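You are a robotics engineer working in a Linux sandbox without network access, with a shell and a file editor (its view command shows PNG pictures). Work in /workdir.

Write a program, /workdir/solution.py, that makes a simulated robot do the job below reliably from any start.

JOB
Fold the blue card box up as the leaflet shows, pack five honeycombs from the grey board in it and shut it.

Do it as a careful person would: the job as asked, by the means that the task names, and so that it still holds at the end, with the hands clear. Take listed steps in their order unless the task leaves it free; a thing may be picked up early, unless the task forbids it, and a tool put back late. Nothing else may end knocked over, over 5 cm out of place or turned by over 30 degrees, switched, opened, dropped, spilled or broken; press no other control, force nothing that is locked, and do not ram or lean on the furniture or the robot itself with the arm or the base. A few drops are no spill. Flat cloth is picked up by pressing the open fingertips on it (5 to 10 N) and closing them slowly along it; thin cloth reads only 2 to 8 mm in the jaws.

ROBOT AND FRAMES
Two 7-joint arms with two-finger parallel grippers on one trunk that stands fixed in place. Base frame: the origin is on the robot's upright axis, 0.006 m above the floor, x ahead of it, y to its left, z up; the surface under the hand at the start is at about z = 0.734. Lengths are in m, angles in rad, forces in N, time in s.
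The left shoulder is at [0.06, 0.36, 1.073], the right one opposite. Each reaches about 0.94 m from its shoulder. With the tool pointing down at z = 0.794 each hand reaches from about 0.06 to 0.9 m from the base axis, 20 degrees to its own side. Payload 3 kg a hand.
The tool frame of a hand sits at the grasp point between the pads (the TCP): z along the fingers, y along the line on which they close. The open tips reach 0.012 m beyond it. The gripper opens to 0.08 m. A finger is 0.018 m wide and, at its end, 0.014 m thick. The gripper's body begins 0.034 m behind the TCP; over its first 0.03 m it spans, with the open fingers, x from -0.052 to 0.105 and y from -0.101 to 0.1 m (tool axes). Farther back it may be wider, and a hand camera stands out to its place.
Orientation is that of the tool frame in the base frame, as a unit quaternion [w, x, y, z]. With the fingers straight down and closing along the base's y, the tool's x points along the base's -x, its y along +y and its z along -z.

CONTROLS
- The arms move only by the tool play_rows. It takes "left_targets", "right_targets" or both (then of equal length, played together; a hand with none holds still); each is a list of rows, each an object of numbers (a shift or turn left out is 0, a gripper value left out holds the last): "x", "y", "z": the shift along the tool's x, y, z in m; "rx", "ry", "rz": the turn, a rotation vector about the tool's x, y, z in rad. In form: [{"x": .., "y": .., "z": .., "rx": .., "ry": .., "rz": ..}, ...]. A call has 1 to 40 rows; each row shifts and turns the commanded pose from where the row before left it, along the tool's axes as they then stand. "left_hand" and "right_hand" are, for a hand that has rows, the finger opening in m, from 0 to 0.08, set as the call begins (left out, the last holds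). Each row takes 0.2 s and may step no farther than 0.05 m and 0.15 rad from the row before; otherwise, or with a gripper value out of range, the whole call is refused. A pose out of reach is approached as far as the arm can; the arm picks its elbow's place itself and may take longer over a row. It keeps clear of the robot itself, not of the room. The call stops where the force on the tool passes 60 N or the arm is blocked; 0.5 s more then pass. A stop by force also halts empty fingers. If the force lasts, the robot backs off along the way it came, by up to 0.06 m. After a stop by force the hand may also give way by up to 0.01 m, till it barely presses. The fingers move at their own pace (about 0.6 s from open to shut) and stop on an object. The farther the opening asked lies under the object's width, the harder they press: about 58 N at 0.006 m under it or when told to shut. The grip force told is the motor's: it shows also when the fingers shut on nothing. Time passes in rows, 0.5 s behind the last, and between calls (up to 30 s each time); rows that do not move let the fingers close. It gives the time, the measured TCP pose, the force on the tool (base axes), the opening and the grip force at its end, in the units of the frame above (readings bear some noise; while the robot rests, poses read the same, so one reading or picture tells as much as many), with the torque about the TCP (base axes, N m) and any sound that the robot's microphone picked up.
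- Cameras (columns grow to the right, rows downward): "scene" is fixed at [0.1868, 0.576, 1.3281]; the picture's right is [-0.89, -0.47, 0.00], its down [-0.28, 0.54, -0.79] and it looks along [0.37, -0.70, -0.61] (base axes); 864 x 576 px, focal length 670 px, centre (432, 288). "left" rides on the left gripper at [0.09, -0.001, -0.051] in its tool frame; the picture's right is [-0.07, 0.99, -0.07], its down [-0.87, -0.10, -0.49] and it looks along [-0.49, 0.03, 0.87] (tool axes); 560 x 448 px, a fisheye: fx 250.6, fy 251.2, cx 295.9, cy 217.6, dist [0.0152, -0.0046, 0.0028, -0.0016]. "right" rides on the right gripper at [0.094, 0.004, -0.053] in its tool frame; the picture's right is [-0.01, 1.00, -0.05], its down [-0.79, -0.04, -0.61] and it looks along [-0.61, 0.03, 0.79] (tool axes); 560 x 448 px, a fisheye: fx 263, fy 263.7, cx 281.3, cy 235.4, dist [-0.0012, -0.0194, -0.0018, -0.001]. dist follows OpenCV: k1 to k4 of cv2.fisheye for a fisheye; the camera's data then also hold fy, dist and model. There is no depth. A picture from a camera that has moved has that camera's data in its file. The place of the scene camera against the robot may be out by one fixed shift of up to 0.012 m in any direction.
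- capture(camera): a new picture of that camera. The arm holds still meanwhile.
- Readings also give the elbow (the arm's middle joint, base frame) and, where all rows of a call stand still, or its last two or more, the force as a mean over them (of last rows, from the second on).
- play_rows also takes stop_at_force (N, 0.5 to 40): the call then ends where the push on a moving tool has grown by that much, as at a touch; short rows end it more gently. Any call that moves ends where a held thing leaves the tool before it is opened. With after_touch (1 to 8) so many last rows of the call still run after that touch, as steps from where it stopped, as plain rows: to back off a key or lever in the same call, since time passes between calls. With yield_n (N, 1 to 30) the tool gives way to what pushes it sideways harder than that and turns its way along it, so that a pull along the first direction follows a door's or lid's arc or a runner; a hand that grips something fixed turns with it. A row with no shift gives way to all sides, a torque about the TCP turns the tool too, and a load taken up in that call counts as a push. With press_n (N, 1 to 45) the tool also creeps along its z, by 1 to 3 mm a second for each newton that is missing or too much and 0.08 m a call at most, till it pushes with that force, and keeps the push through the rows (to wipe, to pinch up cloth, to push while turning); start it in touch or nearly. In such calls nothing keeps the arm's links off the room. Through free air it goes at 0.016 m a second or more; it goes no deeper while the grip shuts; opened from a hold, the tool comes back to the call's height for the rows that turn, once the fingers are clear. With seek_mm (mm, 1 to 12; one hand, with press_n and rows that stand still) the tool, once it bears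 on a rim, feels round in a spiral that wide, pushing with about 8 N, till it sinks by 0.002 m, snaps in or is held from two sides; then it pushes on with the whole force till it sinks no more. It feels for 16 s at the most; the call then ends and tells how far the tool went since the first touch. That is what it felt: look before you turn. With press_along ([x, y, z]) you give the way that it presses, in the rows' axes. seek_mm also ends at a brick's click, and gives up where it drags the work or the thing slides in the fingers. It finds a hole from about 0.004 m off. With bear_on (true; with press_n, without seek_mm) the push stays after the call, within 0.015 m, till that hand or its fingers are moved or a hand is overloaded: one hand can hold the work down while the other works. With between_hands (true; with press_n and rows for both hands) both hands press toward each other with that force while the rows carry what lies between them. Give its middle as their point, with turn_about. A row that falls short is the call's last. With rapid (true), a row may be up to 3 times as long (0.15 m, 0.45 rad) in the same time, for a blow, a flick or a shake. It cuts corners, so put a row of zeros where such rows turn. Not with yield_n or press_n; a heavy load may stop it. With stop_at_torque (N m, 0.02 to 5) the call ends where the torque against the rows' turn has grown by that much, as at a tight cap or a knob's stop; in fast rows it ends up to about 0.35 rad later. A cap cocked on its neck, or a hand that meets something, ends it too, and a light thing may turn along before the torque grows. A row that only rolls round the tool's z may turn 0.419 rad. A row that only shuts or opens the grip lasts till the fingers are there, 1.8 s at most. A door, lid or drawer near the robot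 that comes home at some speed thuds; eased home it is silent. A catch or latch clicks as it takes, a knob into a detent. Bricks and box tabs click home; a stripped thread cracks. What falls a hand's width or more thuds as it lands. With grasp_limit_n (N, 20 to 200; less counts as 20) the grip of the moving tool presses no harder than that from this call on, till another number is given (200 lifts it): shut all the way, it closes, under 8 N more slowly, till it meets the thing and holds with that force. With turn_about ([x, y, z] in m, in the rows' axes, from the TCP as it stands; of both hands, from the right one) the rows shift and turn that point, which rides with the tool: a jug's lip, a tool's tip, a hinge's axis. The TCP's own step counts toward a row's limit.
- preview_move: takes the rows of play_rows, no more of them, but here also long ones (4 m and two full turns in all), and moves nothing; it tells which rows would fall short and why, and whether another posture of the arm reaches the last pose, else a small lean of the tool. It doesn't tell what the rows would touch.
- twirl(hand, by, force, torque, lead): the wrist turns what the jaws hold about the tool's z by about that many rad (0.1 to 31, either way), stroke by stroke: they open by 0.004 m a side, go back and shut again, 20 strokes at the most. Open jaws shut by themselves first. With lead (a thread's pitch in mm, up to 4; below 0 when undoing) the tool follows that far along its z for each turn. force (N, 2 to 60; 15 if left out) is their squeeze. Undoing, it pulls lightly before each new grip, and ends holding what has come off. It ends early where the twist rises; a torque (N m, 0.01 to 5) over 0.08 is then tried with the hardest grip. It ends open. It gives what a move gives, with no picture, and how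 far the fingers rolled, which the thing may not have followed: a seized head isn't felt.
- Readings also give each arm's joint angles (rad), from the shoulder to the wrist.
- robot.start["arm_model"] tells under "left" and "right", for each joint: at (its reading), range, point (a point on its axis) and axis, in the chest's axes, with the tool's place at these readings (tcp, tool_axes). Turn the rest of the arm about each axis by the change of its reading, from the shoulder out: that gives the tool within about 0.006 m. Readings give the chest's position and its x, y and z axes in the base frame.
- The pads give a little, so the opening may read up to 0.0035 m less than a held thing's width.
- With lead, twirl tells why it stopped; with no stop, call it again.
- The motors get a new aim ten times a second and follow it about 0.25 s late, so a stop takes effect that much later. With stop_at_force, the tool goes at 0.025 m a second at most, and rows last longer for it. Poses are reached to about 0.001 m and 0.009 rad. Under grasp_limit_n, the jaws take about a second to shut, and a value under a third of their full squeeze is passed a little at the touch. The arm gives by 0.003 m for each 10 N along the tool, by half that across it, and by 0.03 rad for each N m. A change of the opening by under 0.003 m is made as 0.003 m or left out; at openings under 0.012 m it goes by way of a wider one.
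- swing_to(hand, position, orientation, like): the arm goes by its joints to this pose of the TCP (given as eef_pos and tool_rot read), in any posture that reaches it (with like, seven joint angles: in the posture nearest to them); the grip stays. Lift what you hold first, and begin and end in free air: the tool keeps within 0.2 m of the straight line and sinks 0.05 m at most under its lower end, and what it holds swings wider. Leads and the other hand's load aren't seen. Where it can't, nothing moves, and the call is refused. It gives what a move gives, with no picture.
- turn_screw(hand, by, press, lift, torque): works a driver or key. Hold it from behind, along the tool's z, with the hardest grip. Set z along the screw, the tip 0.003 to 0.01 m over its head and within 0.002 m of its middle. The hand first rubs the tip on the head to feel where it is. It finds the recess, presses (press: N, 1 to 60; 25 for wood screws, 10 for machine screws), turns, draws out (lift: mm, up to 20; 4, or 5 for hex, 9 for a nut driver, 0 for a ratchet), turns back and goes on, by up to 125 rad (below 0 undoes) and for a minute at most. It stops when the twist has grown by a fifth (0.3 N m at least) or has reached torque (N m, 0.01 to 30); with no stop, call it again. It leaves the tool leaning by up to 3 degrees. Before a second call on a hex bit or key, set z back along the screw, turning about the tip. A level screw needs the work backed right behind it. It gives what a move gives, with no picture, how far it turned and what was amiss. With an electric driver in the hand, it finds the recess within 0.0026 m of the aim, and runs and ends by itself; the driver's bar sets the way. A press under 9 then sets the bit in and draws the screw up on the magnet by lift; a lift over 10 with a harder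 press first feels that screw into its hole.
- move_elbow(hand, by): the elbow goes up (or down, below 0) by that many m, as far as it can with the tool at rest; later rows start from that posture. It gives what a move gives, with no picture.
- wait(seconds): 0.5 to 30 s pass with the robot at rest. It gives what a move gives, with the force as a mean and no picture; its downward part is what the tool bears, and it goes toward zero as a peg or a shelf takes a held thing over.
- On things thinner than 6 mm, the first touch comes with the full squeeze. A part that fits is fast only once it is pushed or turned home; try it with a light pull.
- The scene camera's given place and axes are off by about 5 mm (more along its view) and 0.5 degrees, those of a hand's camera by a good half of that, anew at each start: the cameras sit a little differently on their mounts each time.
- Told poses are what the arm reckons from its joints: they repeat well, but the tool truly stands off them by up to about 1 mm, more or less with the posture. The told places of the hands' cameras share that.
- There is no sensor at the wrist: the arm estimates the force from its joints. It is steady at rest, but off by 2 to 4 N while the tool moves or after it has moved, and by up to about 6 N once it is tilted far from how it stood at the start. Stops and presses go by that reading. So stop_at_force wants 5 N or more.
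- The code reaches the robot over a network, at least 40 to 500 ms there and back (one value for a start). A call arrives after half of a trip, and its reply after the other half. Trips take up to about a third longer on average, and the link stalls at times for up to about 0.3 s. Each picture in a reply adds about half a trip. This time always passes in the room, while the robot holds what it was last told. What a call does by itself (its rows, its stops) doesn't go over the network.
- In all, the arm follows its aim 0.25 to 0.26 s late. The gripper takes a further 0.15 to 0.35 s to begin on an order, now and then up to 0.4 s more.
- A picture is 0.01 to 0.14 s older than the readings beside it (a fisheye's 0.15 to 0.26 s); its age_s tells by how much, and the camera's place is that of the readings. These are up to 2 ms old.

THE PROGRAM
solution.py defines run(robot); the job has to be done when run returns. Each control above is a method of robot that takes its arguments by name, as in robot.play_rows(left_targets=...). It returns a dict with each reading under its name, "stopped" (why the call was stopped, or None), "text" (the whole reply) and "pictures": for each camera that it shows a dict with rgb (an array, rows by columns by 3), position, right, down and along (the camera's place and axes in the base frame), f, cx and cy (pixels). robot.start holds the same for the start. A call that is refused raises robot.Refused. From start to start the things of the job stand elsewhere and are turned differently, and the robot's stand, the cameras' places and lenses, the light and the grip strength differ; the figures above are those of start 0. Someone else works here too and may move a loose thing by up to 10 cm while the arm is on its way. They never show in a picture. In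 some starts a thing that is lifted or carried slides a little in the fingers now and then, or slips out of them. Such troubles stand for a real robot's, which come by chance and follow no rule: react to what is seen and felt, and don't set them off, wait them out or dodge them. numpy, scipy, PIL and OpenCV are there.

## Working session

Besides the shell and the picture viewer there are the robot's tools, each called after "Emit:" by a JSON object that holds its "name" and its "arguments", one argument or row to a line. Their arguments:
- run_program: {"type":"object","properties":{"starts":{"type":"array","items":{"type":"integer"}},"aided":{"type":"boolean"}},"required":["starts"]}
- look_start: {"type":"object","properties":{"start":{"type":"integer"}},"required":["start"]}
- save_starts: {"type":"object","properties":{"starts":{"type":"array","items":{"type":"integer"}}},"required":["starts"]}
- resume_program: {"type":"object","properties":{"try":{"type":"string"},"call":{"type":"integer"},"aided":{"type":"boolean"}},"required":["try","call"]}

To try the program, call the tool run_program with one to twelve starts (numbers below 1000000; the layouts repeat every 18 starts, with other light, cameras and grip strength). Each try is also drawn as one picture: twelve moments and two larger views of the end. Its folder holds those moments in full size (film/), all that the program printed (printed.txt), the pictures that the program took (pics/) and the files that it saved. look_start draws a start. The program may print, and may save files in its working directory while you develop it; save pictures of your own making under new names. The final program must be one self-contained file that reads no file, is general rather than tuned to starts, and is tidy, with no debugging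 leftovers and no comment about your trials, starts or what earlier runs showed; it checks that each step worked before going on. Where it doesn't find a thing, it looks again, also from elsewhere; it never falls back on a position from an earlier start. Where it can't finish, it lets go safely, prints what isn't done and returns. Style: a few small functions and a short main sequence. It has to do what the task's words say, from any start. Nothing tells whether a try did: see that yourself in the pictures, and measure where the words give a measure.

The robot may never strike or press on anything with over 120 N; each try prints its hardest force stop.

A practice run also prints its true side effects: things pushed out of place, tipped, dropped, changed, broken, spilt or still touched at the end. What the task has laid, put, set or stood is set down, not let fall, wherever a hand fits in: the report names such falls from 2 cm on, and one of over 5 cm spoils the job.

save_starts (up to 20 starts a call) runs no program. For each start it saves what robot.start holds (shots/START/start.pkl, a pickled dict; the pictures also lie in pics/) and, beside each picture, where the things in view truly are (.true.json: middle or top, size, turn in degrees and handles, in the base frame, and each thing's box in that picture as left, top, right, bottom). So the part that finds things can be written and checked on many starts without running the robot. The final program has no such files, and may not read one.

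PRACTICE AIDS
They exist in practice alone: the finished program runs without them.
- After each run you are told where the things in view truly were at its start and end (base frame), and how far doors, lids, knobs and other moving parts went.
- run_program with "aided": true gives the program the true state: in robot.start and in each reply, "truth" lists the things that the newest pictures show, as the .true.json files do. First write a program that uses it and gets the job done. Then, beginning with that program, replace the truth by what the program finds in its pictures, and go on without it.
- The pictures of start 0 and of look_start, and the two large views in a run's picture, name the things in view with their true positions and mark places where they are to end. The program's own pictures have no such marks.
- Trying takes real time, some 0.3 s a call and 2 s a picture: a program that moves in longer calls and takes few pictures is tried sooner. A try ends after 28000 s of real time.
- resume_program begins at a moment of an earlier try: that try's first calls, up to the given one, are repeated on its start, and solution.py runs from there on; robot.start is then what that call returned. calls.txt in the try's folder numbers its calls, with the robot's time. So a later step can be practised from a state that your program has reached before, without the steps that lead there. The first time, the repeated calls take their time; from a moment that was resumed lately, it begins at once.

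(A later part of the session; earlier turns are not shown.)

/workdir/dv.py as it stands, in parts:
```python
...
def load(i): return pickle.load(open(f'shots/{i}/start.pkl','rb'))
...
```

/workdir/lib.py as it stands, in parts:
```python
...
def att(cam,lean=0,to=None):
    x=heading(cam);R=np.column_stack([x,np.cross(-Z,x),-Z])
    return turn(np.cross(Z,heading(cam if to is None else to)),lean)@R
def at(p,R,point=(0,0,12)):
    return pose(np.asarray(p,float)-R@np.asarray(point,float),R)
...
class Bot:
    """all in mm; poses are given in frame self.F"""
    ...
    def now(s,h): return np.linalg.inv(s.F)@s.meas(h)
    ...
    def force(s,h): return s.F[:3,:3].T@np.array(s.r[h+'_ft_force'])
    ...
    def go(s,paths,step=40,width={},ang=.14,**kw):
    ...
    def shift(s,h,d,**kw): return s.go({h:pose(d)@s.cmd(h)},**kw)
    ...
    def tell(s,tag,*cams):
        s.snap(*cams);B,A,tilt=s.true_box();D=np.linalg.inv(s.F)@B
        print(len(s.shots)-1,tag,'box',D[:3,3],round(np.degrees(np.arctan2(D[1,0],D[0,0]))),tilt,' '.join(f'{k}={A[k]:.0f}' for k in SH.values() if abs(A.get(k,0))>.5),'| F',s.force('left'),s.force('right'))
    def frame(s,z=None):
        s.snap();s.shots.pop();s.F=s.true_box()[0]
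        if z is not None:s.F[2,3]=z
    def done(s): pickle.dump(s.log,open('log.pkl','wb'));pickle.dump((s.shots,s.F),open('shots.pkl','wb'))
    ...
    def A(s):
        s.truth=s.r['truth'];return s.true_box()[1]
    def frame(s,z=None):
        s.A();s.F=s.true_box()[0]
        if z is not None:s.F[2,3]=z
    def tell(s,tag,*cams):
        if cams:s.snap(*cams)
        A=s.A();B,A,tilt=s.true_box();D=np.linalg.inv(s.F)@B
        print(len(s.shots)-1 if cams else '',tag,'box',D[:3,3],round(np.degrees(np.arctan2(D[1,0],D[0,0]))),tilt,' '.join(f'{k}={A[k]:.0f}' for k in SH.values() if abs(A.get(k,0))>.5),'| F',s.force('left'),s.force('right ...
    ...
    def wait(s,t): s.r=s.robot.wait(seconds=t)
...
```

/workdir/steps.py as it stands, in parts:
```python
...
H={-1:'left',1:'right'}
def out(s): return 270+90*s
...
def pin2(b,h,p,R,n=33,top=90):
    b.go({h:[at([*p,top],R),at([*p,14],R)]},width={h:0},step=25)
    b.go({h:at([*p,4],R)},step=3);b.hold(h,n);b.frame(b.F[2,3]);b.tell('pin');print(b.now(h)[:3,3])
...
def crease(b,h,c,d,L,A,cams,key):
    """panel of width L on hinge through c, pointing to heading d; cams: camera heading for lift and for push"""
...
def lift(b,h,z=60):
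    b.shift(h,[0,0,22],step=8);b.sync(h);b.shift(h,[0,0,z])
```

```bash
cd /workdir && cat steps.py && cat solution.py && cat show.py dv.py
```

```text
from lib import *
H={-1:'left',1:'right'}
def out(s): return 270+90*s
def pin(b,s,n=28,p=(40,0)):
    h=H[s];R=att(out(s),12)
    b.go({h:[at([s*p[0],p[1],75],R),at([s*p[0],p[1],12],R)]},width={h:0},step=25)
    b.touch(h);b.hold(h,n);b.frame(b.F[2,3])
def unpin(b,s):
    h=H[s]
    b.shift(h,[0,0,20],step=8);b.sync(h)
    b.go({h:[pose([0,0,55])@b.cmd(h),at([s*130,0,80],att(out(s),10))]})
def side(b,s,A=150):
    h=H[s];P=np.array([0,14*s,12.]);Q=np.array([-9,0,12.])
    def arc(a):
        k=np.interp(a,[65,105],[0,1]);r=np.interp(a,[55,90],[41,34]);c,n=heading(a)[:2]
        return at([s*(81.5+r*c),0,r*n],att(270+90*s*k,np.interp(a,[10,60],[0,15]),out(s)),P*(1-k)+Q*k)
    b.go({h:[pose([10*s,0,75])@arc(0),pose([10*s,0,10])@arc(0)]},width={h:0})
    b.touch(h);b.F[2,3]+=b.now(h)[2,3]-12
    b.go({h:[pose([10*s,0,0])@arc(0),arc(0)]},step=3)
    b.go({h:[arc(a) for a in range(5,126,5)]},step=5)
    for a in range(130,A+1,5):b.go({h:arc(a)},step=3)
    b.wait(7)
    b.go({h:[arc(125),arc(105),at([s*100,0,36],att(out(s),15),Q),at([s*105,0,75],att(out(s),12),Q)]},step=12);b.tell('free')
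def ear(b,s,e,E=100,S=-35):
    h=H[s];R=att(out(s)+25*s*e,14)
    def arc(a,z=14):
        c,n=heading(a)[:2];r=np.interp(a,[10,95],[50,39]);return at([s*(85-r*n),e*(73.3+r*c),z],R)
    b.go({h:[arc(S,75),arc(S)]},step=25)
    o=[]
    for a in range(-20,E+1,20):
        ok=b.go({h:[arc(a-10),arc(a)]},step=10);A=b.A();k='LR'[s>0];o.append((a,round(A[k+'S']),round(A[k+'FB'[e>0]+'E']),round(np.linalg.norm(b.force(h)))))
        if not ok:break
    b.wait(4)
    b.go({h:[arc(E-25),arc(E-50,25),arc(E-50,75)]},step=15);b.tell('free')
def pin2(b,h,p,R,n=33,top=90):
    b.go({h:[at([*p,top],R),at([*p,14],R)]},width={h:0},step=25)
    b.go({h:at([*p,4],R)},step=3);b.hold(h,n);b.frame(b.F[2,3]);b.tell('pin');print(b.now(h)[:3,3])
def rep(b,h,*ks):
    A=b.A();return '('+' '.join(str(round(A.get(k,-99))) for k in ks)+' F%d,%d,%d)'%tuple(b.force(h))
def front(b,s=1):
    h=H[s];W=33;P=np.array([0,-s*(14+W/2),12.]);R=lambda l,o=10:turn([0,1,0],s*o)@att(out(s),l,270)
    def arc(a):
        r=np.interp(a,[0,15,65,92],[91.5,92,91,84]);c,n=heading(a)[:2];k=np.interp(a,[5,50],[0,1])
        return at([0,-76.5-r*c,r*n],R(20*k,10*k),P)
    def over(a):
        c,n=heading(a)[:2];r=np.interp(a,[0,90],[43,36]);return at([0,-73+r*c,48+r*n],R(np.interp(a,[0,30],[12,20])),P)
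    b.go({h:[pose([0,-10,90])@arc(0),pose([0,-10,10])@arc(0)]},width={h:W})
    b.go({h:[pose([0,-10,0])@arc(0),arc(0),arc(10),arc(5),pose([0,-9,0])@arc(3),pose([0,-9,0])@arc(0),arc(0)]},step=3)
    ks='FW','WT','IW','LS','LFE'
    for a in range(15,91,15):
        if not b.go({h:[arc(a-10),arc(a-5),arc(a)]},step=5):return
    for a in range(75,29,-15):
        if not b.go({h:over(a)},step=4):return
        print(a,rep(b,h,*ks),end='')
    print()
    Q=np.array([0,-s*W/2,12.])
    for v,z,l in (-49,56,20),(-46,48,20),(-48,60,20),(-57,60,20),(-52,53,20),(-47.5,45,20),(-46.5,35,10),(-48.5,25,0),(-48.5,14,0):
        if not b.go({h:at([0,v,z],R(l),Q)},step=3):return
        print(z,rep(b,h,*ks),end='')
        if b.force(h)[2]>30:return
    b.snap(h)
def carry(b,way,k=1):
    S={H[k]:(np.array([89*k,-147.5,0]),np.array([k,-1,0])*.7,k),H[-k]:(np.array([-116.5*k,139.5,0]),np.array([-k,.45,0]),-k)}
    G=lambda h,d,z:at(S[h][0]+d*S[h][1]+z*Z,att(out(S[h][2])))
    b.go({h:[G(h,10,70),G(h,10,8)] for h in S},width={h:0 for h in S});z={}
    for h in S:b.touch(h);z[h]=b.now(h)[2,3]-12+.5;b.go({h:G(h,10,z[h])})
    print(z);b.go({h:G(h,0,z[h]) for h in S},step=4)
    b.F[2,3]+=np.mean(list(z.values()))-.5;m=np.mean(list(z.values()))-.5
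    P=[np.eye(4)]+[np.linalg.inv(b.F)@pose([x,y,b.F[2,3]],turn(Z,a)) for x,y,a in way]
    P=[blend(A,B,t) for A,B in zip(P,P[1:]) for t in np.linspace(0,1,2+int(gap(A,B)[1]/.06))[1:]]
    b.go({h:[T@G(h,0,z[h]-m) for T in P] for h in S},step=15);b.F=b.F@P[-1]
    b.go({h:[G(h,8,2),G(h,10,30),G(h,10,90)] for h in S},step=15);b.tell('carried')
def crease(b,h,c,d,L,A,cams,key):
    """panel of width L on hinge through c, pointing to heading d; cams: camera heading for lift and for push"""
    D=heading(d);y=np.sign(att(cams[0])[:,1]@-D);P=np.array([0,14*y,12.]);Q=np.array([-9,0,12.]) if cams[1]!=cams[0] else P
    def arc(a):
        k=np.interp(a,[65,105],[0,1]);r=np.interp(a,[55,90],[L-3.5,L-9]);cs,n=heading(a)[:2]
        return at(np.r_[c,0]+D*r*cs+Z*r*n,att(cams[0]*(1-k)+cams[1]*k,np.interp(a,[10,60],[0,14]),d),P*(1-k)+Q*k)
    O=pose(D*10)
    b.go({h:[pose(Z*75)@O@arc(0),pose(Z*10)@O@arc(0)]},width={h:0})
    b.touch(h);b.F[2,3]+=b.now(h)[2,3]-12
    b.go({h:[O@arc(0),arc(0)]},step=3)
    for a in range(30,A+1,25):b.go({h:[arc(k) for k in range(a-20,a+1,5)]},step=5);print(a,rep(b,h,key),end='')
    b.wait(8)
    b.go({h:[arc(125),arc(105),pose(D*22+Z*5)@arc(105),pose(D*25+Z*50)@arc(105)]},step=12);b.tell('free')
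def lift(b,h,z=60):
    b.shift(h,[0,0,22],step=8);b.sync(h);b.shift(h,[0,0,z])
import sys;sys.path.insert(0,'/workdir')
from steps import *
def run(robot):
    b=Bot(robot);b.frame(743.2);h='right';ks='FW','WT','IW'
    P=lambda t:print(t,[b.A()[k] for k in ks],b.force(h))
    pin2(b,'left',(-50,190),att(180,11));R=att(0,0)
    b.go({h:[at([0,-48,80],R),at([0,-48,40],R)]},step=15,width={h:0})
    for k in range(7):b.shift(h,[0,-2.5,0],step=2);P(round(b.now(h)[1,3]))
    b.shift(h,[0,35,0],step=5);P('back');b.wait(2);P('2s')
    b.done()
import sys,glob,os
from dv import *
run=sorted(glob.glob('runs/*'),key=os.path.getmtime)[-1]
S,F=pickle.load(open(run+'/shots.pkl','rb'))
idx=[int(a) for a in sys.argv[1:]] or range(len(S))
L=[];n=2 if len(idx)<=4 else 3 if len(idx)<=9 else 4
W=1320//n;H=W*4//5
for i in idx:
    c=S[i];im=c['rgb']
    if 'dist' not in c:
        p=F[:3,3]/1000+F[:3,1]*.03+[0,0,.05];u,v=project(c,p);r=c['f']*.21/np.linalg.norm(p-c['position']);k=W/2/r
        im=cv2.warpAffine(im,np.array([[k,0,W/2-k*u],[0,k,H/2-k*v]]),(W,H),flags=cv2.INTER_CUBIC)
    else: im=cv2.resize(im,(W,H),interpolation=cv2.INTER_CUBIC)
    im=(255*(im/255.)**.7).astype(np.uint8)
    cv2.putText(im,str(i),(5,20),0,.7,(255,0,255),2);L.append(im)
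save('a',grid(L,n));print(run)
import json,numpy as np,pickle,cv2
def load(i): return pickle.load(open(f'shots/{i}/start.pkl','rb'))
def truth(i):
    T={}
    for c in ['scene','left','right']:
        for t in json.load(open(f'shots/{i}/pics/000_{c}.true.json'))['things']:
            T[(t['name'],tuple(t.get('centre',[0])))]=t
    return list(T.values())
def project(cam,P):
    P=np.asarray(P,float)
    q=(P-np.array(cam['position']))@np.array([cam['right'],cam['down'],cam['along']]).T
    if 'dist' in cam:
        r=np.hypot(q[...,0],q[...,1])+1e-12;th=np.arctan2(r,q[...,2]);k=cam['dist']
        s=th*(1+k[0]*th**2+k[1]*th**4+k[2]*th**6+k[3]*th**8)/r
    else: s=1/np.maximum(q[...,2],1e-6)
    return np.stack([cam['cx']+cam['f']*s*q[...,0],cam['cy']+cam.get('fy',cam['f'])*s*q[...,1]],-1)
def top(cam,x0,x1,y0,y1,z,res):
    X,Y=np.meshgrid(np.arange(x1,x0,-res),np.arange(y1,y0,-res),indexing='ij')
    uv=project(cam,np.stack([X,Y,X*0+z],-1)).astype(np.float32)
    return cv2.remap(np.asarray(cam['rgb']),uv[...,0],uv[...,1],cv2.INTER_LINEAR)
def save(n,im): cv2.imwrite('v/'+n+'.png',im[...,::-1] if im.ndim==3 else im)
def grid(ims,n):
    ims=list(ims)
    while len(ims)%n: ims.append(ims[0]*0)
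    return np.vstack([np.hstack(ims[i:i+n]) for i in range(0,len(ims),n)])
```

View /workdir/start0/pics/000_scene.png

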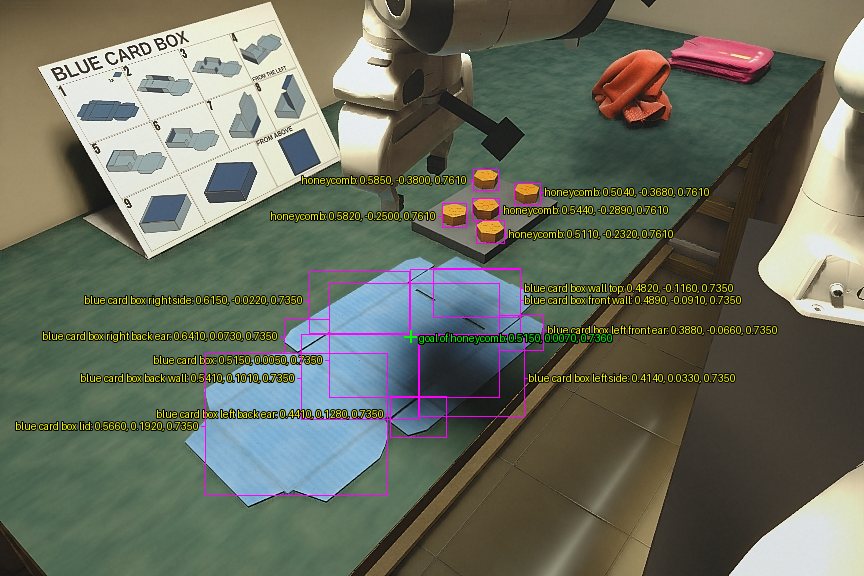

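```bash
cd /workdir && ls v runs && cat runs/029_start11/printed.txt | tail -30 && tail -15 runs/029_start11/calls.txt | cut -c1-200; cat runs/030_start11/printed.txt | tail -20; python3 -c "
import json
for t in json.load(open('shots/11/pics/000_scene.true.json'))['things']: print(t)
"
```

```text
runs:
002_start0
003_start17
004_start17
005_start17
006_start17
007_start17
008_start17
009_start17
010_start17
011_start17
012_start11
012_start12
012_start29
012_start35
012_start53
012_start7
013_start11
014_start11
015_start11
016_start11
016_start35
016_start48
016_start7
017_start11
018_start11
019_start11
020_start11
021_start11
022_start11
023_start11
024_start11
025_start11
026_start11
027_start11
028_start11
029_start11
030_start11
031_start11
032_start11

v:
a.png
b.png
[ -2.4 -67.5  26.3] (89 96 62 F0,1,0)
 shut box [-2.5  6.2 -1. ] 0 0 LS=90 RS=90 FW=90 WT=70 IW=110 LBE=85 RBE=80 LFE=90 RFE=90 | F [ 0.8  0.7 -0.3] [3.1 0.8 3.6]
0.009 59.3
[ -2.8 -67.9  26.6] (90 70 110 F1,1,8)
[ -2.1 -68.1  26.5] (90 70 110 F8,-4,19)
[ -2.1 -68.   26.5] (90 70 110 F10,-5,27)
 13 box [-2.5  6.2 -1. ] 0 0 LS=90 RS=90 FW=90 WT=70 IW=107 LBE=85 RBE=80 LFE=90 RFE=90 | F [ 1.2  0.7 -0.1] [ 1.7  0.9 -0.2]
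0 open box [-2.5  6.2 -1. ] 0 0 LS=90 RS=90 FW=90 WT=70 IW=107 LBE=85 LFE=90 RFE=90 | F [0.9 0.5 0.2] [ 1.2  0.9 -1.8]
113 235.3 s capture
114 236.9 s play_rows
115 238.7 s play_rows
116 241.3 s play_rows
117 242.8 s play_rows
118 244.1 s play_rows
119 247.1 s play_rows
120 248.3 s play_rows
121 249.6 s play_rows
122 250.8 s play_rows
123 252.3 s play_rows
124 254.5 s play_rows
125 256.5 s play_rows
126 257.9 s play_rows
127 258.2 s capture
51.8 (90 70 107 F0,0,0)49.6 (90 70 107 F0,0,0)48.8 (90 70 107 F2,0,3)48.3 (90 71 106 F2,1,7)47.9 (90 71 106 F4,0,11)47.5 (90 71 106 F4,-2,13)46.7 (90 71 106 F6,-2,18)0 open box [ 0.  0. -1.] 0 0 LS=90 RS=90 FW=90 WT=70 IW=106 LBE=85 RBE=80 | F [0.2 0.5 0.3] [ 2.1  0.4 -1.7]
{'name': 'blue card box', 'centre': [0.438, 0.039, 0.744], 'size': [0.163, 0.153, 0.003], 'yaw': -85.0, 'tilt': 0, 'foot_top_z': [0.743, 0.746], 'box': [335, 300, 470, 432]}
{'name': 'honeycomb', 'centre': [0.52, -0.158, 0.771], 'size': [0.034, 0.04, 0.019], 'yaw': -161.0, 'tilt': 0, 'foot_top_z': [0.761, 0.78], 'box': [499, 427, 525, 455]}
{'name': 'blue card box inside', 'top': [0.44, 0.039, 0.746], 'size': [0.136, 0.116], 'yaw': -85.0}
{'name': 'honeycomb', 'centre': [0.473, -0.211, 0.771], 'size': [0.034, 0.04, 0.019], 'yaw': -80.0, 'tilt': 0, 'foot_top_z': [0.761, 0.78], 'box': [491, 475, 518, 497]}
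{'name': 'honeycomb', 'centre': [0.615, -0.244, 0.771], 'size': [0.034, 0.04, 0.019], 'yaw': -127.0, 'tilt': 0, 'foot_top_z': [0.761, 0.78], 'box': [583, 447, 612, 474]}
{'name': 'honeycomb', 'centre': [0.526, -0.228, 0.771], 'size': [0.034, 0.04, 0.019], 'yaw': -164.0, 'tilt': 0, 'foot_top_z': [0.761, 0.78], 'box': [528, 467, 555, 496]}
{'name': 'honeycomb', 'centre': [0.57, -0.295, 0.771], 'size': [0.034, 0.04, 0.019], 'yaw': 159.0, 'tilt': 0, 'foot_top_z': [0.761, 0.78], 'box': [579, 492, 608, 522]}
{'name': 'blue card box left back ear', 'centre': [0.528, 0.15, 0.744], 'handles': [[0.548, 0.143, 0.744]], 'moves': 'turns', 'axis': [0.08, -1.0, 0.0], 'pivot': [0.503, 0.149, 0.744], 'now': 0.0, 'shut_open': [90.0, 0.0], 'box': [398, 271, 436, 300]}
{'name': 'blue card box back wall', 'centre': [0.537, 0.047, 0.744], 'moves': 'turns', 'axis': [0.08, -1.0, 0.0], 'pivot': [0.515, 0.045, 0.744], 'now': -0.0, 'shut_open': [90.0, 0.0], 'box': [413, 286, 493, 377]}
{'name': 'blue card box left lid wing', 'centre': [0.626, 0.148, 0.744], 'handles': [[0.635, 0.161, 0.744]], 'moves': 'turns', 'axis': [1.0, 0.08, 0.0], 'pivot': [0.625, 0.131, 0.744], 'now': 0.0, 'shut_open': [90.0, 0.0], 'box': [438, 244, 501, 286]}
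{'name': 'blue card box lid', 'centre': [0.631, 0.054, 0.744], 'moves': 'turns', 'axis': [0.08, -1.0, 0.0], 'pivot': [0.559, 0.048, 0.744], 'now': 0.0, 'shut_open': [90.0, 0.0], 'box': [437, 246, 560, 360]}
{'name': 'blue card box left side', 'centre': [0.43, 0.142, 0.744], 'moves': 'turns', 'axis': [1.0, 0.08, 0.0], 'pivot': [0.432, 0.12, 0.744], 'now': 0.0, 'shut_open': [90.0, 0.0], 'box': [322, 281, 412, 348]}
{'name': 'blue card box right back ear', 'centre': [0.545, -0.057, 0.744], 'handles': [[0.564, -0.051, 0.744]], 'moves': 'turns', 'axis': [0.08, -1.0, 0.0], 'pivot': [0.52, -0.06, 0.744], 'now': 0.0, 'shut_open': [90.0, 0.0], 'box': [469, 363, 507, 400]}
{'name': 'blue card box right lid wing', 'centre': [0.641, -0.039, 0.744], 'handles': [[0.652, -0.05, 0.744]], 'moves': 'turns', 'axis': [-1.0, -0.08, 0.0], 'pivot': [0.637, -0.023, 0.744], 'now': 0.0, 'shut_open': [90.0, 0.0], 'box': [494, 316, 564, 364]}
{'name': 'blue card box lid flap', 'centre': [0.72, 0.061, 0.744], 'handles': [[0.731, 0.062, 0.744]], 'moves': 'turns', 'axis': [0.08, -1.0, 0.0], 'pivot': [0.702, 0.06, 0.744], 'now': 0.0, 'shut_open': [90.0, 0.0], 'box': [506, 243, 571, 312]}
{'name': 'blue card box right side', 'centre': [0.447, -0.065, 0.744], 'moves': 'turns', 'axis': [-1.0, -0.08, 0.0], 'pivot': [0.445, -0.043, 0.744], 'now': 0.0, 'shut_open': [90.0, 0.0], 'box': [391, 379, 485, 455]}
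```

```bash
cd /workdir && ls runs/029_start11 runs/029_start11/pics && python3 -c "
import pickle
L=pickle.load(open('runs/029_start11/log.pkl','rb'))
for r,a in L[-8:]:
    print(r['t'],r['text'][:900].replace('\n',' | ') if r is L[-1][0] else '')
    print([(t['name'][14:],t['now'],t['shut_open']) for t in r['truth'] if 'now' in t and any(k in t['name'] for k in('front wall','top','inner'))])
for t in L[-1][0]['truth']:
    if any(k in t['name'] for k in('front wall','top','inner')) or t['name']=='blue card box':print(t)
"; ls pics
```

```text
runs/029_start11:
calls.txt
film
film.png
log.pkl
pics
printed.txt
shots.pkl
solution.py

runs/029_start11/pics:
159_right.json
159_right.png
247.1 
[('inner wall', 109.9, [90.0, 0.0]), ('front wall', 90.1, [90.0, 0.0]), ('wall top', 70.3, [90.0, 0.0])]
248.3 
[('inner wall', 109.7, [90.0, 0.0]), ('front wall', 90.0, [90.0, 0.0]), ('wall top', 70.4, [90.0, 0.0])]
249.6 
[('inner wall', 109.8, [90.0, 0.0]), ('front wall', 90.1, [90.0, 0.0]), ('wall top', 70.4, [90.0, 0.0])]
250.8 
[('inner wall', 109.8, [90.0, 0.0]), ('front wall', 90.2, [90.0, 0.0]), ('wall top', 70.3, [90.0, 0.0])]
252.3 
[('inner wall', 109.8, [90.0, 0.0]), ('front wall', 90.2, [90.0, 0.0]), ('wall top', 70.3, [90.0, 0.0])]
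254.5 
[('inner wall', 106.9, [90.0, 0.0]), ('front wall', 89.6, [90.0, 0.0]), ('wall top', 70.1, [90.0, 0.0])]
256.5 
[('inner wall', 106.9, [90.0, 0.0]), ('front wall', 89.6, [90.0, 0.0]), ('wall top', 70.1, [90.0, 0.0])]
257.9 t: 257.9 | left_eef_pos: [0.5353, 0.2057, 0.8558] | left_tool_rot: [-0.001, 0.906, 0.424, -0.002] | left_ft_force: [0.6, -0.9, 0.2] | left_wrist_torque: [0.07, -0.08, 0.05] | left_width: 0.0 | left_gripper_force: 42.3 | left_joint angles: [-1.049, 1.018, 1.361, 2.293, -1.244, 1.072, -1.166] | left_elbow: [0.2688, 0.561, 1.2241] | right_eef_pos: [0.4203, 0.0794, 0.8459] | right_tool_rot: [0.047, 0.736, -0.673, 0.052] | right_ft_force: [1.0, -1.1, -1.8] | right_wrist_torque: [-0.1, 0.19, -0.15] | right_width: 0.0798 | right_gripper_force: 0.0 | right_joint angles: [-0.159, 0.965, 1.187, 1.986, -1.105, 1.173, -0.08] | right_elbow: [0.3461, -0.3281, 1.2271] | right joints allow a turn about the tool's z of: [2.618, -3.665] | chest position: [-0.0001, 0.0001, 1.0731] | chest axes: [[1.0, 0.0, 0.0001], [0.0, 1.0, 0.0], [-0.0001, 0.0, 1.0]]
[('wall top', 70.1, [90.0, 0.0]), ('inner wall', 106.9, [90.0, 0.0]), ('front wall', 89.6, [90.0, 0.0])]
{'name': 'blue card box', 'centre': [0.494, 0.086, 0.744], 'size': [0.163, 0.153, 0.003], 'yaw': -85.0, 'tilt': 0, 'foot_top_z': [0.743, 0.746]}
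{'name': 'blue card box wall top', 'centre': [0.42, 0.08, 0.791], 'moves': 'turns', 'axis': [-0.09, 1.0, 0.0], 'pivot': [0.417, 0.079, 0.789], 'now': 70.1, 'shut_open': [90.0, 0.0]}
{'name': 'blue card box inner wall', 'centre': [0.425, 0.08, 0.769], 'handles': [[0.425, 0.08, 0.755]], 'moves': 'turns', 'axis': [-0.09, 1.0, 0.0], 'pivot': [0.423, 0.08, 0.792], 'now': 106.9, 'shut_open': [90.0, 0.0]}
{'name': 'blue card box front wall', 'centre': [0.417, 0.08, 0.767], 'moves': 'turns', 'axis': [-0.09, 1.0, 0.0], 'pivot': [0.417, 0.08, 0.744], 'now': 89.6, 'shut_open': [90.0, 0.0]}
```

```bash
cd /workdir && cat runs/032_start11/printed.txt | tail -20; echo; cat runs/031_start11/solution.py;  cat runs/031_start11/printed.txt | tail -20; cat runs/030_start11/solution.py; cat runs/029_start11/solution.py; python3 -c "
import pickle,glob
for f in sorted(glob.glob('runs/*/log.pkl')):
    L=pickle.load(open(f,'rb'))
    for r,a in L:
        t=r['text']
        if any(w in t for w in('click','sound','thud','hear')):print(f,r['t'],[l for l in t.split('\n') if any(w in l for w in('click','sound','thud','hear'))])
"
```

```text
 pin box [ 0.   0.  -0.7] 0 0 FW=90 WT=70 IW=106 LBE=85 RFE=90 | F [ 0.5  3.  31.9] [-1.5  1.   0.5]
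[-52.2 189.4  16.1]
-51 [89.5, 70.3, 105.7] [0.3 1.9 0.2]
-53 [89.5, 70.3, 105.5] [ 0.1 -0.5 -0.8]
-55 [89.5, 70.3, 105.4] [ 0.3  1.3 -2. ]
-56 [86.6, 71.0, 78.3] [-0.3  3.7  3.8]
-57 [86.2, 70.9, 76.1] [-1.7  9.4  2.5]
-57 [86.0, 70.2, 75.7] [-1.8 14.2  3.2]
-58 [85.7, 68.9, 75.6] [-3.9 19.1  2.4]
back [54.4, 55.7, 63.5] [ 1.7 -2.1  0.9]
2s [54.4, 55.6, 63.4] [ 1.8 -2.2  1. ]

import sys;sys.path.insert(0,'/workdir')
from steps import *
def run(robot):
    b=Bot(robot);b.frame(743.2);h='right';ks='FW','WT','IW'
    P=lambda t:print(t,[b.A()[k] for k in ks],b.force(h))
    P(0);b.wait(20);P(20)
    pin2(b,'left',(-42,32),att(135,11));R=att(0,6)
    b.go({h:[at([0,-48,80],R),at([0,-48,38],R)]},step=15,width={h:0})
    for k in range(8):b.shift(h,[0,-2,0],step=2);P(round(b.now(h)[1,3]))
    b.shift(h,[0,35,0],step=5);P('back');b.wait(2);P('2s')
    b.done()
  STOP 297.8 stopped in row 5 (right hand): the force on the tool passed its limit at 79 N (the readings are from after the
  close 297.8 (3, 'l7', 'hand') 0
-51 [89.5, 70.1, 106.2] [1.2 1.6 2. ]
  close 299.6 (4, 'l7', 'hand') 0
-53 [89.5, 70.1, 106.2] [0.8 1.7 1.1]
  close 300.6 (5, 'l7', 'hand') 0
-54 [89.5, 70.1, 106.2] [ 1.2 -0.   2.1]
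  close 301.7 (4, 'l7', 'hand') 0
-57 [89.5, 70.1, 106.1] [-1.7  1.2  0.1]
  close 302.9 (6, 'l7', 'hand') 0
-59 [89.5, 70.1, 106.1] [2.3 2.3 1.3]
  close 303.9 (7, 'l7', 'hand') 0
-61 [89.5, 70.1, 106.1] [-0.6  3.9  1.9]
  close 305.0 (8, 'l7', 'hand') 0
-62 [89.5, 70.1, 106.1] [-0.5  2.5  1.7]
  close 306.0 (8, 'l7', 'hand') 0
-64 [89.5, 70.1, 106.0] [ 0.7  0.3 -0.3]
  close 307.0 (-8, 'hand', 'palm') 0
back [89.5, 70.1, 105.9] [ 4.  -8.5 -0.1]
2s [89.5, 70.1, 105.8] [ 3.8 -8.  -0.4]
import sys;sys.path.insert(0,'/workdir')
from steps import *
def run(robot):
    b=Bot(robot);b.frame(743.5);h='right';ks='FW','WT','IW'
    b.go({h:[at([0,-65,70],att(0)),at([0,-65,53],att(0))]},step=15,width={h:0})
    for k in range(7):b.shift(h,[0,0,-2],step=2);print(round(b.now(h)[2,3]-12,1),rep(b,h,*ks),end='')
    b.shift(h,[0,0,60]);b.tell('open',h)
    b.done()
import sys;sys.path.insert(0,'/workdir')
from steps import *
def run(robot):
    b=Bot(robot);b.frame(743.5);h='right';ks='FW','WT','IW'
    b.go({h:[at([0,-69,12],att(0,8,180))]},step=15);b.touch(h,12);print(b.now(h)[:3,3],rep(b,h,*ks))
    b.go({h:[b.cmd(h)]*8},width={h:0},grasp_limit_n=200);b.tell('shut');print(b.r['right_width'],b.r['right_gripper_force'])
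    for k in range(3):b.shift(h,[0,0,-3],step=2);print(b.now(h)[:3,3],rep(b,h,*ks))
    b.shift(h,[0,0,6],step=2)
    b.go({h:[b.cmd(h)]*2},width={h:13});b.tell('13')
    b.go({h:[b.cmd(h)]*2},width={h:80});b.shift(h,[0,0,80]);b.tell('open',h)
    b.done()
```

```bash
cd /workdir && python3 -c "
import cv2,numpy as np
im=cv2.imread('runs/029_start11/pics/159_right.png');im=cv2.resize(im,None,fx=2,fy=2,interpolation=cv2.INTER_CUBIC);im=(255*(im/255.)**.7).astype(np.uint8);cv2.imwrite('v/a.png',im)"; ls runs/031_start11/pics runs/030_start11/pics
```

```text
runs/030_start11/pics:
161_right.json
161_right.png
172_right.json
172_right.png

runs/031_start11/pics:
173_right.json
173_right.png
```

View /workdir/v/a.png

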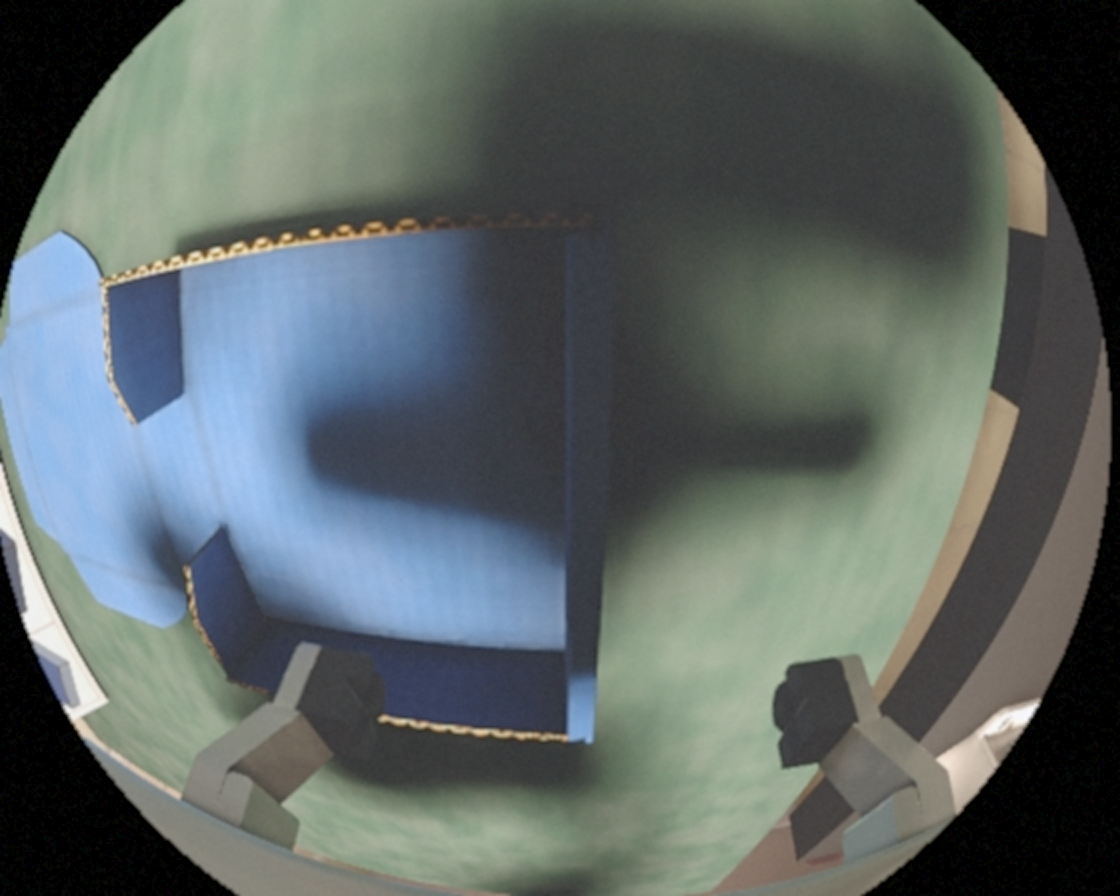

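```bash
cd /workdir && cat > solution.py <<'E'
import sys;sys.path.insert(0,'/workdir')
from steps import *
def run(robot):
    b=Bot(robot);b.frame(743.2);h='right';ks='FW','WT','IW'
    P=lambda t:print(t,[b.A()[k] for k in ks],b.force(h))
    pin2(b,'left',(-50,190),att(180,11));R=att(0,0);W=30;Q=(0,-W/2,12)
    b.go({h:[at([0,-60,80],R,Q),at([0,-60,8],R,Q)]},step=15,width={h:W});P('in')
    b.shift(h,[0,-4,0],step=2)
    for k in range(14):
        b.shift(h,[0,-1,0],step=.5);P(round(b.now(h)[1,3]+W/2,1))
        if abs(b.force(h)[1])>30:break
    b.shift(h,[0,12,0],step=2);P('back');b.wait(2);P('2s')
    b.done()
E
```

```text
(no output)
```

Emit:
{"name": "resume_program", "arguments": {
  "try": "029_start11",
  "call": 127,
  "aided": true
}}

```text
start 11: the program ran to its end; ended at 292 s after 21 calls; force stops 0; side effects: cake box lid is still touched; picture: runs/033_start11/film.png
truly, at the start (base frame, m): blue card box middle [0.438, 0.039, 0.744], turned -85.0 degrees; honeycomb middle [0.52, -0.158, 0.771], turned -161.0 degrees; blue card box inside top [0.44, 0.039, 0.746], turned -85.0 degrees; honeycomb middle [0.473, -0.211, 0.771], turned -80.0 degrees; honeycomb middle [0.615, -0.244, 0.771], turned -127.0 degrees; honeycomb middle [0.526, -0.228, 0.771], turned -164.0 degrees; honeycomb middle [0.57, -0.295, 0.771], turned 159.0 degrees; blue card box left back ear middle [0.528, 0.15, 0.744], turned to 0.0 degrees (shut 90.0, open 0.0); blue card box back wall middle [0.537, 0.047, 0.744], turned to -0.0 degrees (shut 90.0, open 0.0); blue card box left lid wing middle [0.626, 0.148, 0.744], turned to 0.0 degrees (shut 90.0, open 0.0); blue card box lid middle [0.631, 0.054, 0.744], turned to 0.0 degrees (shut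 90.0, open 0.0); blue card box left side middle [0.43, 0.142, 0.744], turned to 0.0 degrees (shut 90.0, open 0.0); blue card box right back ear middle [0.545, -0.057, 0.744], turned to 0.0 degrees (shut 90.0, open 0.0); blue card box right lid wing middle [0.641, -0.039, 0.744], turned to 0.0 degrees (shut 90.0, open 0.0); blue card box lid flap middle [0.72, 0.061, 0.744], turned to 0.0 degrees (shut 90.0, open 0.0); blue card box right side middle [0.447, -0.065, 0.744], turned to 0.0 degrees (shut 90.0, open 0.0)
truly, at the end (base frame, m): blue card box middle [0.493, 0.086, 0.745], turned -85.0 degrees; honeycomb middle [0.52, -0.158, 0.771], turned -161.0 degrees; blue card box inside top [0.495, 0.086, 0.746], turned -85.0 degrees; honeycomb middle [0.473, -0.211, 0.771], turned -80.0 degrees; honeycomb middle [0.615, -0.244, 0.771], turned -127.0 degrees; honeycomb middle [0.526, -0.228, 0.771], turned -164.0 degrees; honeycomb middle [0.57, -0.295, 0.771], turned 159.0 degrees; blue card box front wall middle [0.417, 0.079, 0.767], turned to 89.6 degrees (shut 90.0, open 0.0); blue card box inner wall middle [0.424, 0.08, 0.769], turned to 103.3 degrees (shut 90.0, open 0.0); blue card box wall top middle [0.42, 0.08, 0.79], turned to 75.5 degrees (shut 90.0, open 0.0); blue card box left lid wing middle [0.681, 0.197, 0.744], turned to 0.2 degrees (shut 90.0, open 0.0); blue card box right front ear middle [0.425, 0.027, 0.767], turned to 89.6 degrees (shut 90.0, open 0.0); blue card box lid middle [0.686, 0.103, 0.744], turned to 1.1 degrees (shut 90.0, open 0.0); blue card box back wall middle [0.592, 0.095, 0.745], turned to -1.4 degrees (shut 90.0, open 0.0); blue card box lid flap middle [0.775, 0.111, 0.744], turned to 0.1 degrees (shut 90.0, open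 0.0); blue card box right side middle [0.5, 0.005, 0.767], turned to 89.5 degrees (shut 90.0, open 0.0)
truly, parts that move: blue card box left back ear turns from 90 (shut) to 0 (open) degrees: 0 at the start, 0 to 84.7 on the way, 84.7 at the end; blue card box back wall turns from 90 (shut) to 0 (open) degrees: -0 at the start, -2.1 to -0 on the way, -1.4 at the end; blue card box left lid wing turns from 90 (shut) to 0 (open) degrees: 0 at the start, 0 to 0.2 on the way, 0.2 at the end; blue card box lid turns from 90 (shut) to 0 (open) degrees: 0 at the start, 0 to 1.9 on the way, 1.1 at the end; blue card box left side turns from 90 (shut) to 0 (open) degrees: 0 at the start, 0 to 89.7 on the way, 89.5 at the end; blue card box right back ear turns from 90 (shut) to 0 (open) degrees: 0 at the start, 0 to 80.5 on the way, 80.5 at the end; blue card box right lid wing turns from 90 (shut) to 0 (open) degrees: 0 at the start, 0 to 0 on the way, 0 at the end; blue card box lid flap turns from 90 (shut) to 0 (open) degrees: 0 at the start, 0 to 0.1 on the way, 0.1 at the end
 pin box [ 0.   0.  -0.7] 0 0 RS=90 FW=90 WT=70 IW=107 LBE=85 | F [ 0.1  4.4 31.7] [ 0.5  0.3 -0.9]
[-51.6 189.3  16.1]
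in [89.6, 70.1, 106.4] [ 0.6 -0.4  0.6]
-64.6 [89.5, 70.2, 106.1] [ 0.3  1.5 -0.4]
-66.3 [89.5, 70.2, 106.0] [ 3.   0.1 -0.4]
-67.0 [89.5, 70.5, 105.4] [ 0.   1.4 -2.2]
-66.8 [89.5, 70.9, 104.6] [ 0.1  1.8 -2. ]
-67.1 [89.5, 70.9, 104.6] [-0.5  5.5 -1.1]
-67.4 [89.5, 70.9, 104.7] [ 1.3  5.4 -0.2]
-67.5 [89.5, 70.9, 105.1] [-0.7  6.7 -0.2]
-68.5 [89.6, 70.7, 106.3] [-0.9  9.1 -2.1]
-68.9 [89.7, 70.7, 106.7] [-0.6 10.1 -2.2]
-69.1 [89.7, 70.6, 107.0] [ 0.3 10.4 -1.5]
-69.7 [89.8, 70.4, 108.0] [-4.  13.1 -0.7]
-70.5 [89.9, 71.7, 108.4] [-2.6 14.9 -0.6]
-70.6 [89.9, 72.0, 108.2] [-5.5 15.9 -1.5]
-70.6 [89.8, 72.1, 108.1] [-4.3 17.6 -1.9]
back [89.6, 74.2, 104.6] [0.4 1.  1.1]
2s [89.6, 75.5, 103.3] [0.3 1.2 1.1]
```

```bash
cd /workdir && tail -22 runs/033_start11/calls.txt | tr '\n' ';' && cat > solution.py <<'E'
import sys;sys.path.insert(0,'/workdir')
from steps import *
def run(robot):
    b=Bot(robot);b.frame(743.2);h='right';ks='FW','WT','IW'
    P=lambda t:print(t,[b.A()[k] for k in ks],b.force(h))
    pin2(b,'left',(-50,190),att(180,11));R=att(0,0);W=30;Q=(0,-W/2,12)
    b.go({h:[at([0,-60,80],R,Q),at([0,-60,12],R,Q)]},step=15,width={h:W});P('in')
    b.shift(h,[0,-17,0],step=1.5);P('push')
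    for k in range(4):
        b.shift(h,[0,0,-2],step=.5);P(b.now(h)[:3,3]+[0,W/2,-12])
    b.shift(h,[0,12,4],step=1);P('back');b.wait(2);P('2s')
    b.shift(h,[0,0,60])
    b.go({h:[at([0,-65,70],att(0)),at([0,-65,51],att(0))]},step=5,width={h:0})
    for k in range(7):b.shift(h,[0,0,-2],step=2);P(round(b.now(h)[2,3]-12,1))
    b.shift(h,[0,0,60]);lift(b,'left');b.wait(20);P('20s')
    b.done()
E
```

```text
127 258.2 s capture;128 261.5 s play_rows;129 263.1 s play_rows;130 264.8 s play_rows;131 267.1 s play_rows;132 268.3 s play_rows;133 269.6 s play_rows;134 270.8 s play_rows;135 272.1 s play_rows;136 273.5 s play_rows;137 274.9 s play_rows;138 276.2 s play_rows;139 277.4 s play_rows;140 278.9 s play_rows;141 280.3 s play_rows;142 281.5 s play_rows;143 282.8 s play_rows;144 284.0 s play_rows;145 285.4 s play_rows;146 286.9 s play_rows;147 289.2 s play_rows;148 292.0 s wait;
```

Emit:
{"name": "resume_program", "arguments": {
  "try": "029_start11",
  "call": 127,
  "aided": true
}}

```text
start 11: the program ran to its end; ended at 319 s after 24 calls; force stops 0; side effects: none; picture: runs/034_start11/film.png
truly, at the start (base frame, m): blue card box middle [0.438, 0.039, 0.744], turned -85.0 degrees; honeycomb middle [0.52, -0.158, 0.771], turned -161.0 degrees; blue card box inside top [0.44, 0.039, 0.746], turned -85.0 degrees; honeycomb middle [0.473, -0.211, 0.771], turned -80.0 degrees; honeycomb middle [0.615, -0.244, 0.771], turned -127.0 degrees; honeycomb middle [0.526, -0.228, 0.771], turned -164.0 degrees; honeycomb middle [0.57, -0.295, 0.771], turned 159.0 degrees; blue card box left back ear middle [0.528, 0.15, 0.744], turned to 0.0 degrees (shut 90.0, open 0.0); blue card box back wall middle [0.537, 0.047, 0.744], turned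 to -0.0 degrees (shut 90.0, open 0.0); blue card box left lid wing middle [0.626, 0.148, 0.744], turned to 0.0 degrees (shut 90.0, open 0.0); blue card box lid middle [0.631, 0.054, 0.744], turned to 0.0 degrees (shut 90.0, open 0.0); blue card box left side middle [0.43, 0.142, 0.744], turned to 0.0 degrees (shut 90.0, open 0.0); blue card box right back ear middle [0.545, -0.057, 0.744], turned to 0.0 degrees (shut 90.0, open 0.0); blue card box right lid wing middle [0.641, -0.039, 0.744], turned to 0.0 degrees (shut 90.0, open 0.0); blue card box lid flap middle [0.72, 0.061, 0.744], turned to 0.0 degrees (shut 90.0, open 0.0); blue card box right side middle [0.447, -0.065, 0.744], turned to 0.0 degrees (shut 90.0, open 0.0)
truly, at the end (base frame, m): blue card box middle [0.49, 0.087, 0.744], turned -85.0 degrees; honeycomb middle [0.52, -0.158, 0.771], turned -161.0 degrees; blue card box inside top [0.492, 0.087, 0.746], turned -85.0 degrees; honeycomb middle [0.473, -0.211, 0.771], turned -80.0 degrees; honeycomb middle [0.615, -0.244, 0.771], turned -127.0 degrees; honeycomb middle [0.526, -0.228, 0.771], turned -164.0 degrees; honeycomb middle [0.57, -0.295, 0.771], turned 159.0 degrees; blue card box wall top middle [0.417, 0.08, 0.79], turned to 86.5 degrees (shut 90.0, open 0.0); blue card box inner wall middle [0.421, 0.08, 0.768], turned to 92.5 degrees (shut 90.0, open 0.0); blue card box front wall middle [0.413, 0.08, 0.767], turned to 89.4 degrees (shut 90.0, open 0.0); blue card box left lid wing middle [0.677, 0.198, 0.744], turned to 0.2 degrees (shut 90.0, open 0.0); blue card box lid middle [0.683, 0.104, 0.744], turned to 0.0 degrees (shut 90.0, open 0.0); blue card box right front ear middle [0.422, 0.027, 0.767], turned to 89.6 degrees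 (shut 90.0, open 0.0); blue card box left back ear middle [0.56, 0.149, 0.767], turned to 84.7 degrees (shut 90.0, open 0.0); blue card box back wall middle [0.589, 0.095, 0.744], turned to -0.0 degrees (shut 90.0, open 0.0); blue card box right side middle [0.497, 0.005, 0.767], turned to 89.6 degrees (shut 90.0, open 0.0)
truly, parts that move: blue card box left back ear turns from 90 (shut) to 0 (open) degrees: 0 at the start, 0 to 84.7 on the way, 84.7 at the end; blue card box back wall turns from 90 (shut) to 0 (open) degrees: -0 at the start, -2.6 to -0 on the way, -0 at the end; blue card box left lid wing turns from 90 (shut) to 0 (open) degrees: 0 at the start, 0 to 0.2 on the way, 0.2 at the end; blue card box lid turns from 90 (shut) to 0 (open) degrees: 0 at the start, 0 to 2.1 on the way, 0 at the end; blue card box left side turns from 90 (shut) to 0 (open) degrees: 0 at the start, 0 to 89.7 on the way, 89.6 at the end; blue card box right back ear turns from 90 (shut) to 0 (open) degrees: 0 at the start, 0 to 80.5 on the way, 80.5 at the end; blue card box right lid wing turns from 90 (shut) to 0 (open) degrees: 0 at the start, 0 to 0 on the way, 0 at the end; blue card box lid flap turns from 90 (shut) to 0 (open) degrees: 0 at the start, 0 to 0.1 on the way, 0.1 at the end
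 pin box [ 0.   0.  -0.7] 0 0 RS=90 FW=90 WT=70 IW=107 LBE=85 | F [ 1.   5.6 32.1] [ 0.6  1.3 -1.1]
[-52.  189.9  16.1]
in [89.6, 70.1, 106.4] [0.  0.4 0. ]
push [89.7, 70.4, 107.9] [-4.  16.4 -1.6]
[  0.4 -70.9  11.8] [89.9, 71.7, 108.4] [-1.  14.9  2.9]
[  0.4 -70.9  11.5] [89.8, 73.5, 106.7] [ 0.5 13.8  7.6]
[  0.4 -70.7  11.3] [89.6, 77.7, 102.7] [ 1.2 13.2  9.4]
  extra {'heard': 'click, click'}
[  0.4 -70.7  10.5] [89.6, 80.6, 99.8] [ 1.5 12.9 11.6]
back [89.4, 80.8, 98.1] [ 1.  -2.1  1.7]
2s [89.4, 80.8, 98.1] [ 1.  -2.   1.5]
49.3 [89.4, 80.8, 98.1] [ 0.7 -0.8  0.1]
48.5 [89.5, 80.8, 98.1] [ 3.  -0.7  3. ]
47.6 [89.5, 80.8, 98.1] [ 2.  -0.4  7. ]
47.1 [89.5, 80.8, 98.1] [ 3.9 -1.2 10.6]
46.4 [90.1, 81.1, 97.9] [ 5.4  0.1 13.3]
45.9 [90.5, 83.7, 95.3] [ 3.7 -0.2 15. ]
46.5 [90.6, 86.4, 92.6] [ 7.6 -0.4 23. ]
20s [89.4, 86.5, 92.5] [ 1.3 -0.5 -0.8]
```

```bash
cd /workdir && cat > solution.py <<'E'
import sys;sys.path.insert(0,'/workdir')
from steps import *
def run(robot):
    b=Bot(robot);b.frame(743.2)
    for s in 1,-1:
        h,g=H[s],H[-s]
        b.go({h:at([s*130,200,110],att(out(s),10)),g:at([-s*130,200,110],att(out(-s),10))})
        pin2(b,g,(-s*40,200),att(out(-s),12))
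        crease(b,h,(s*77.2,207),out(s),37.3,155,(270,270+90*s),'LR'[s>0]+'W')
        lift(b,g)
    b.go({H[s]:at([s*130,200,110],att(out(s),10)) for s in H})
    pin2(b,'left',(-45,160),att(180,12))
    crease(b,'right',(45,264.5),90,37.5,155,(0,0),'FLAP')
    lift(b,'left');b.tell('end','right','scene')
    b.done()
E
```

```text
(no output)
```

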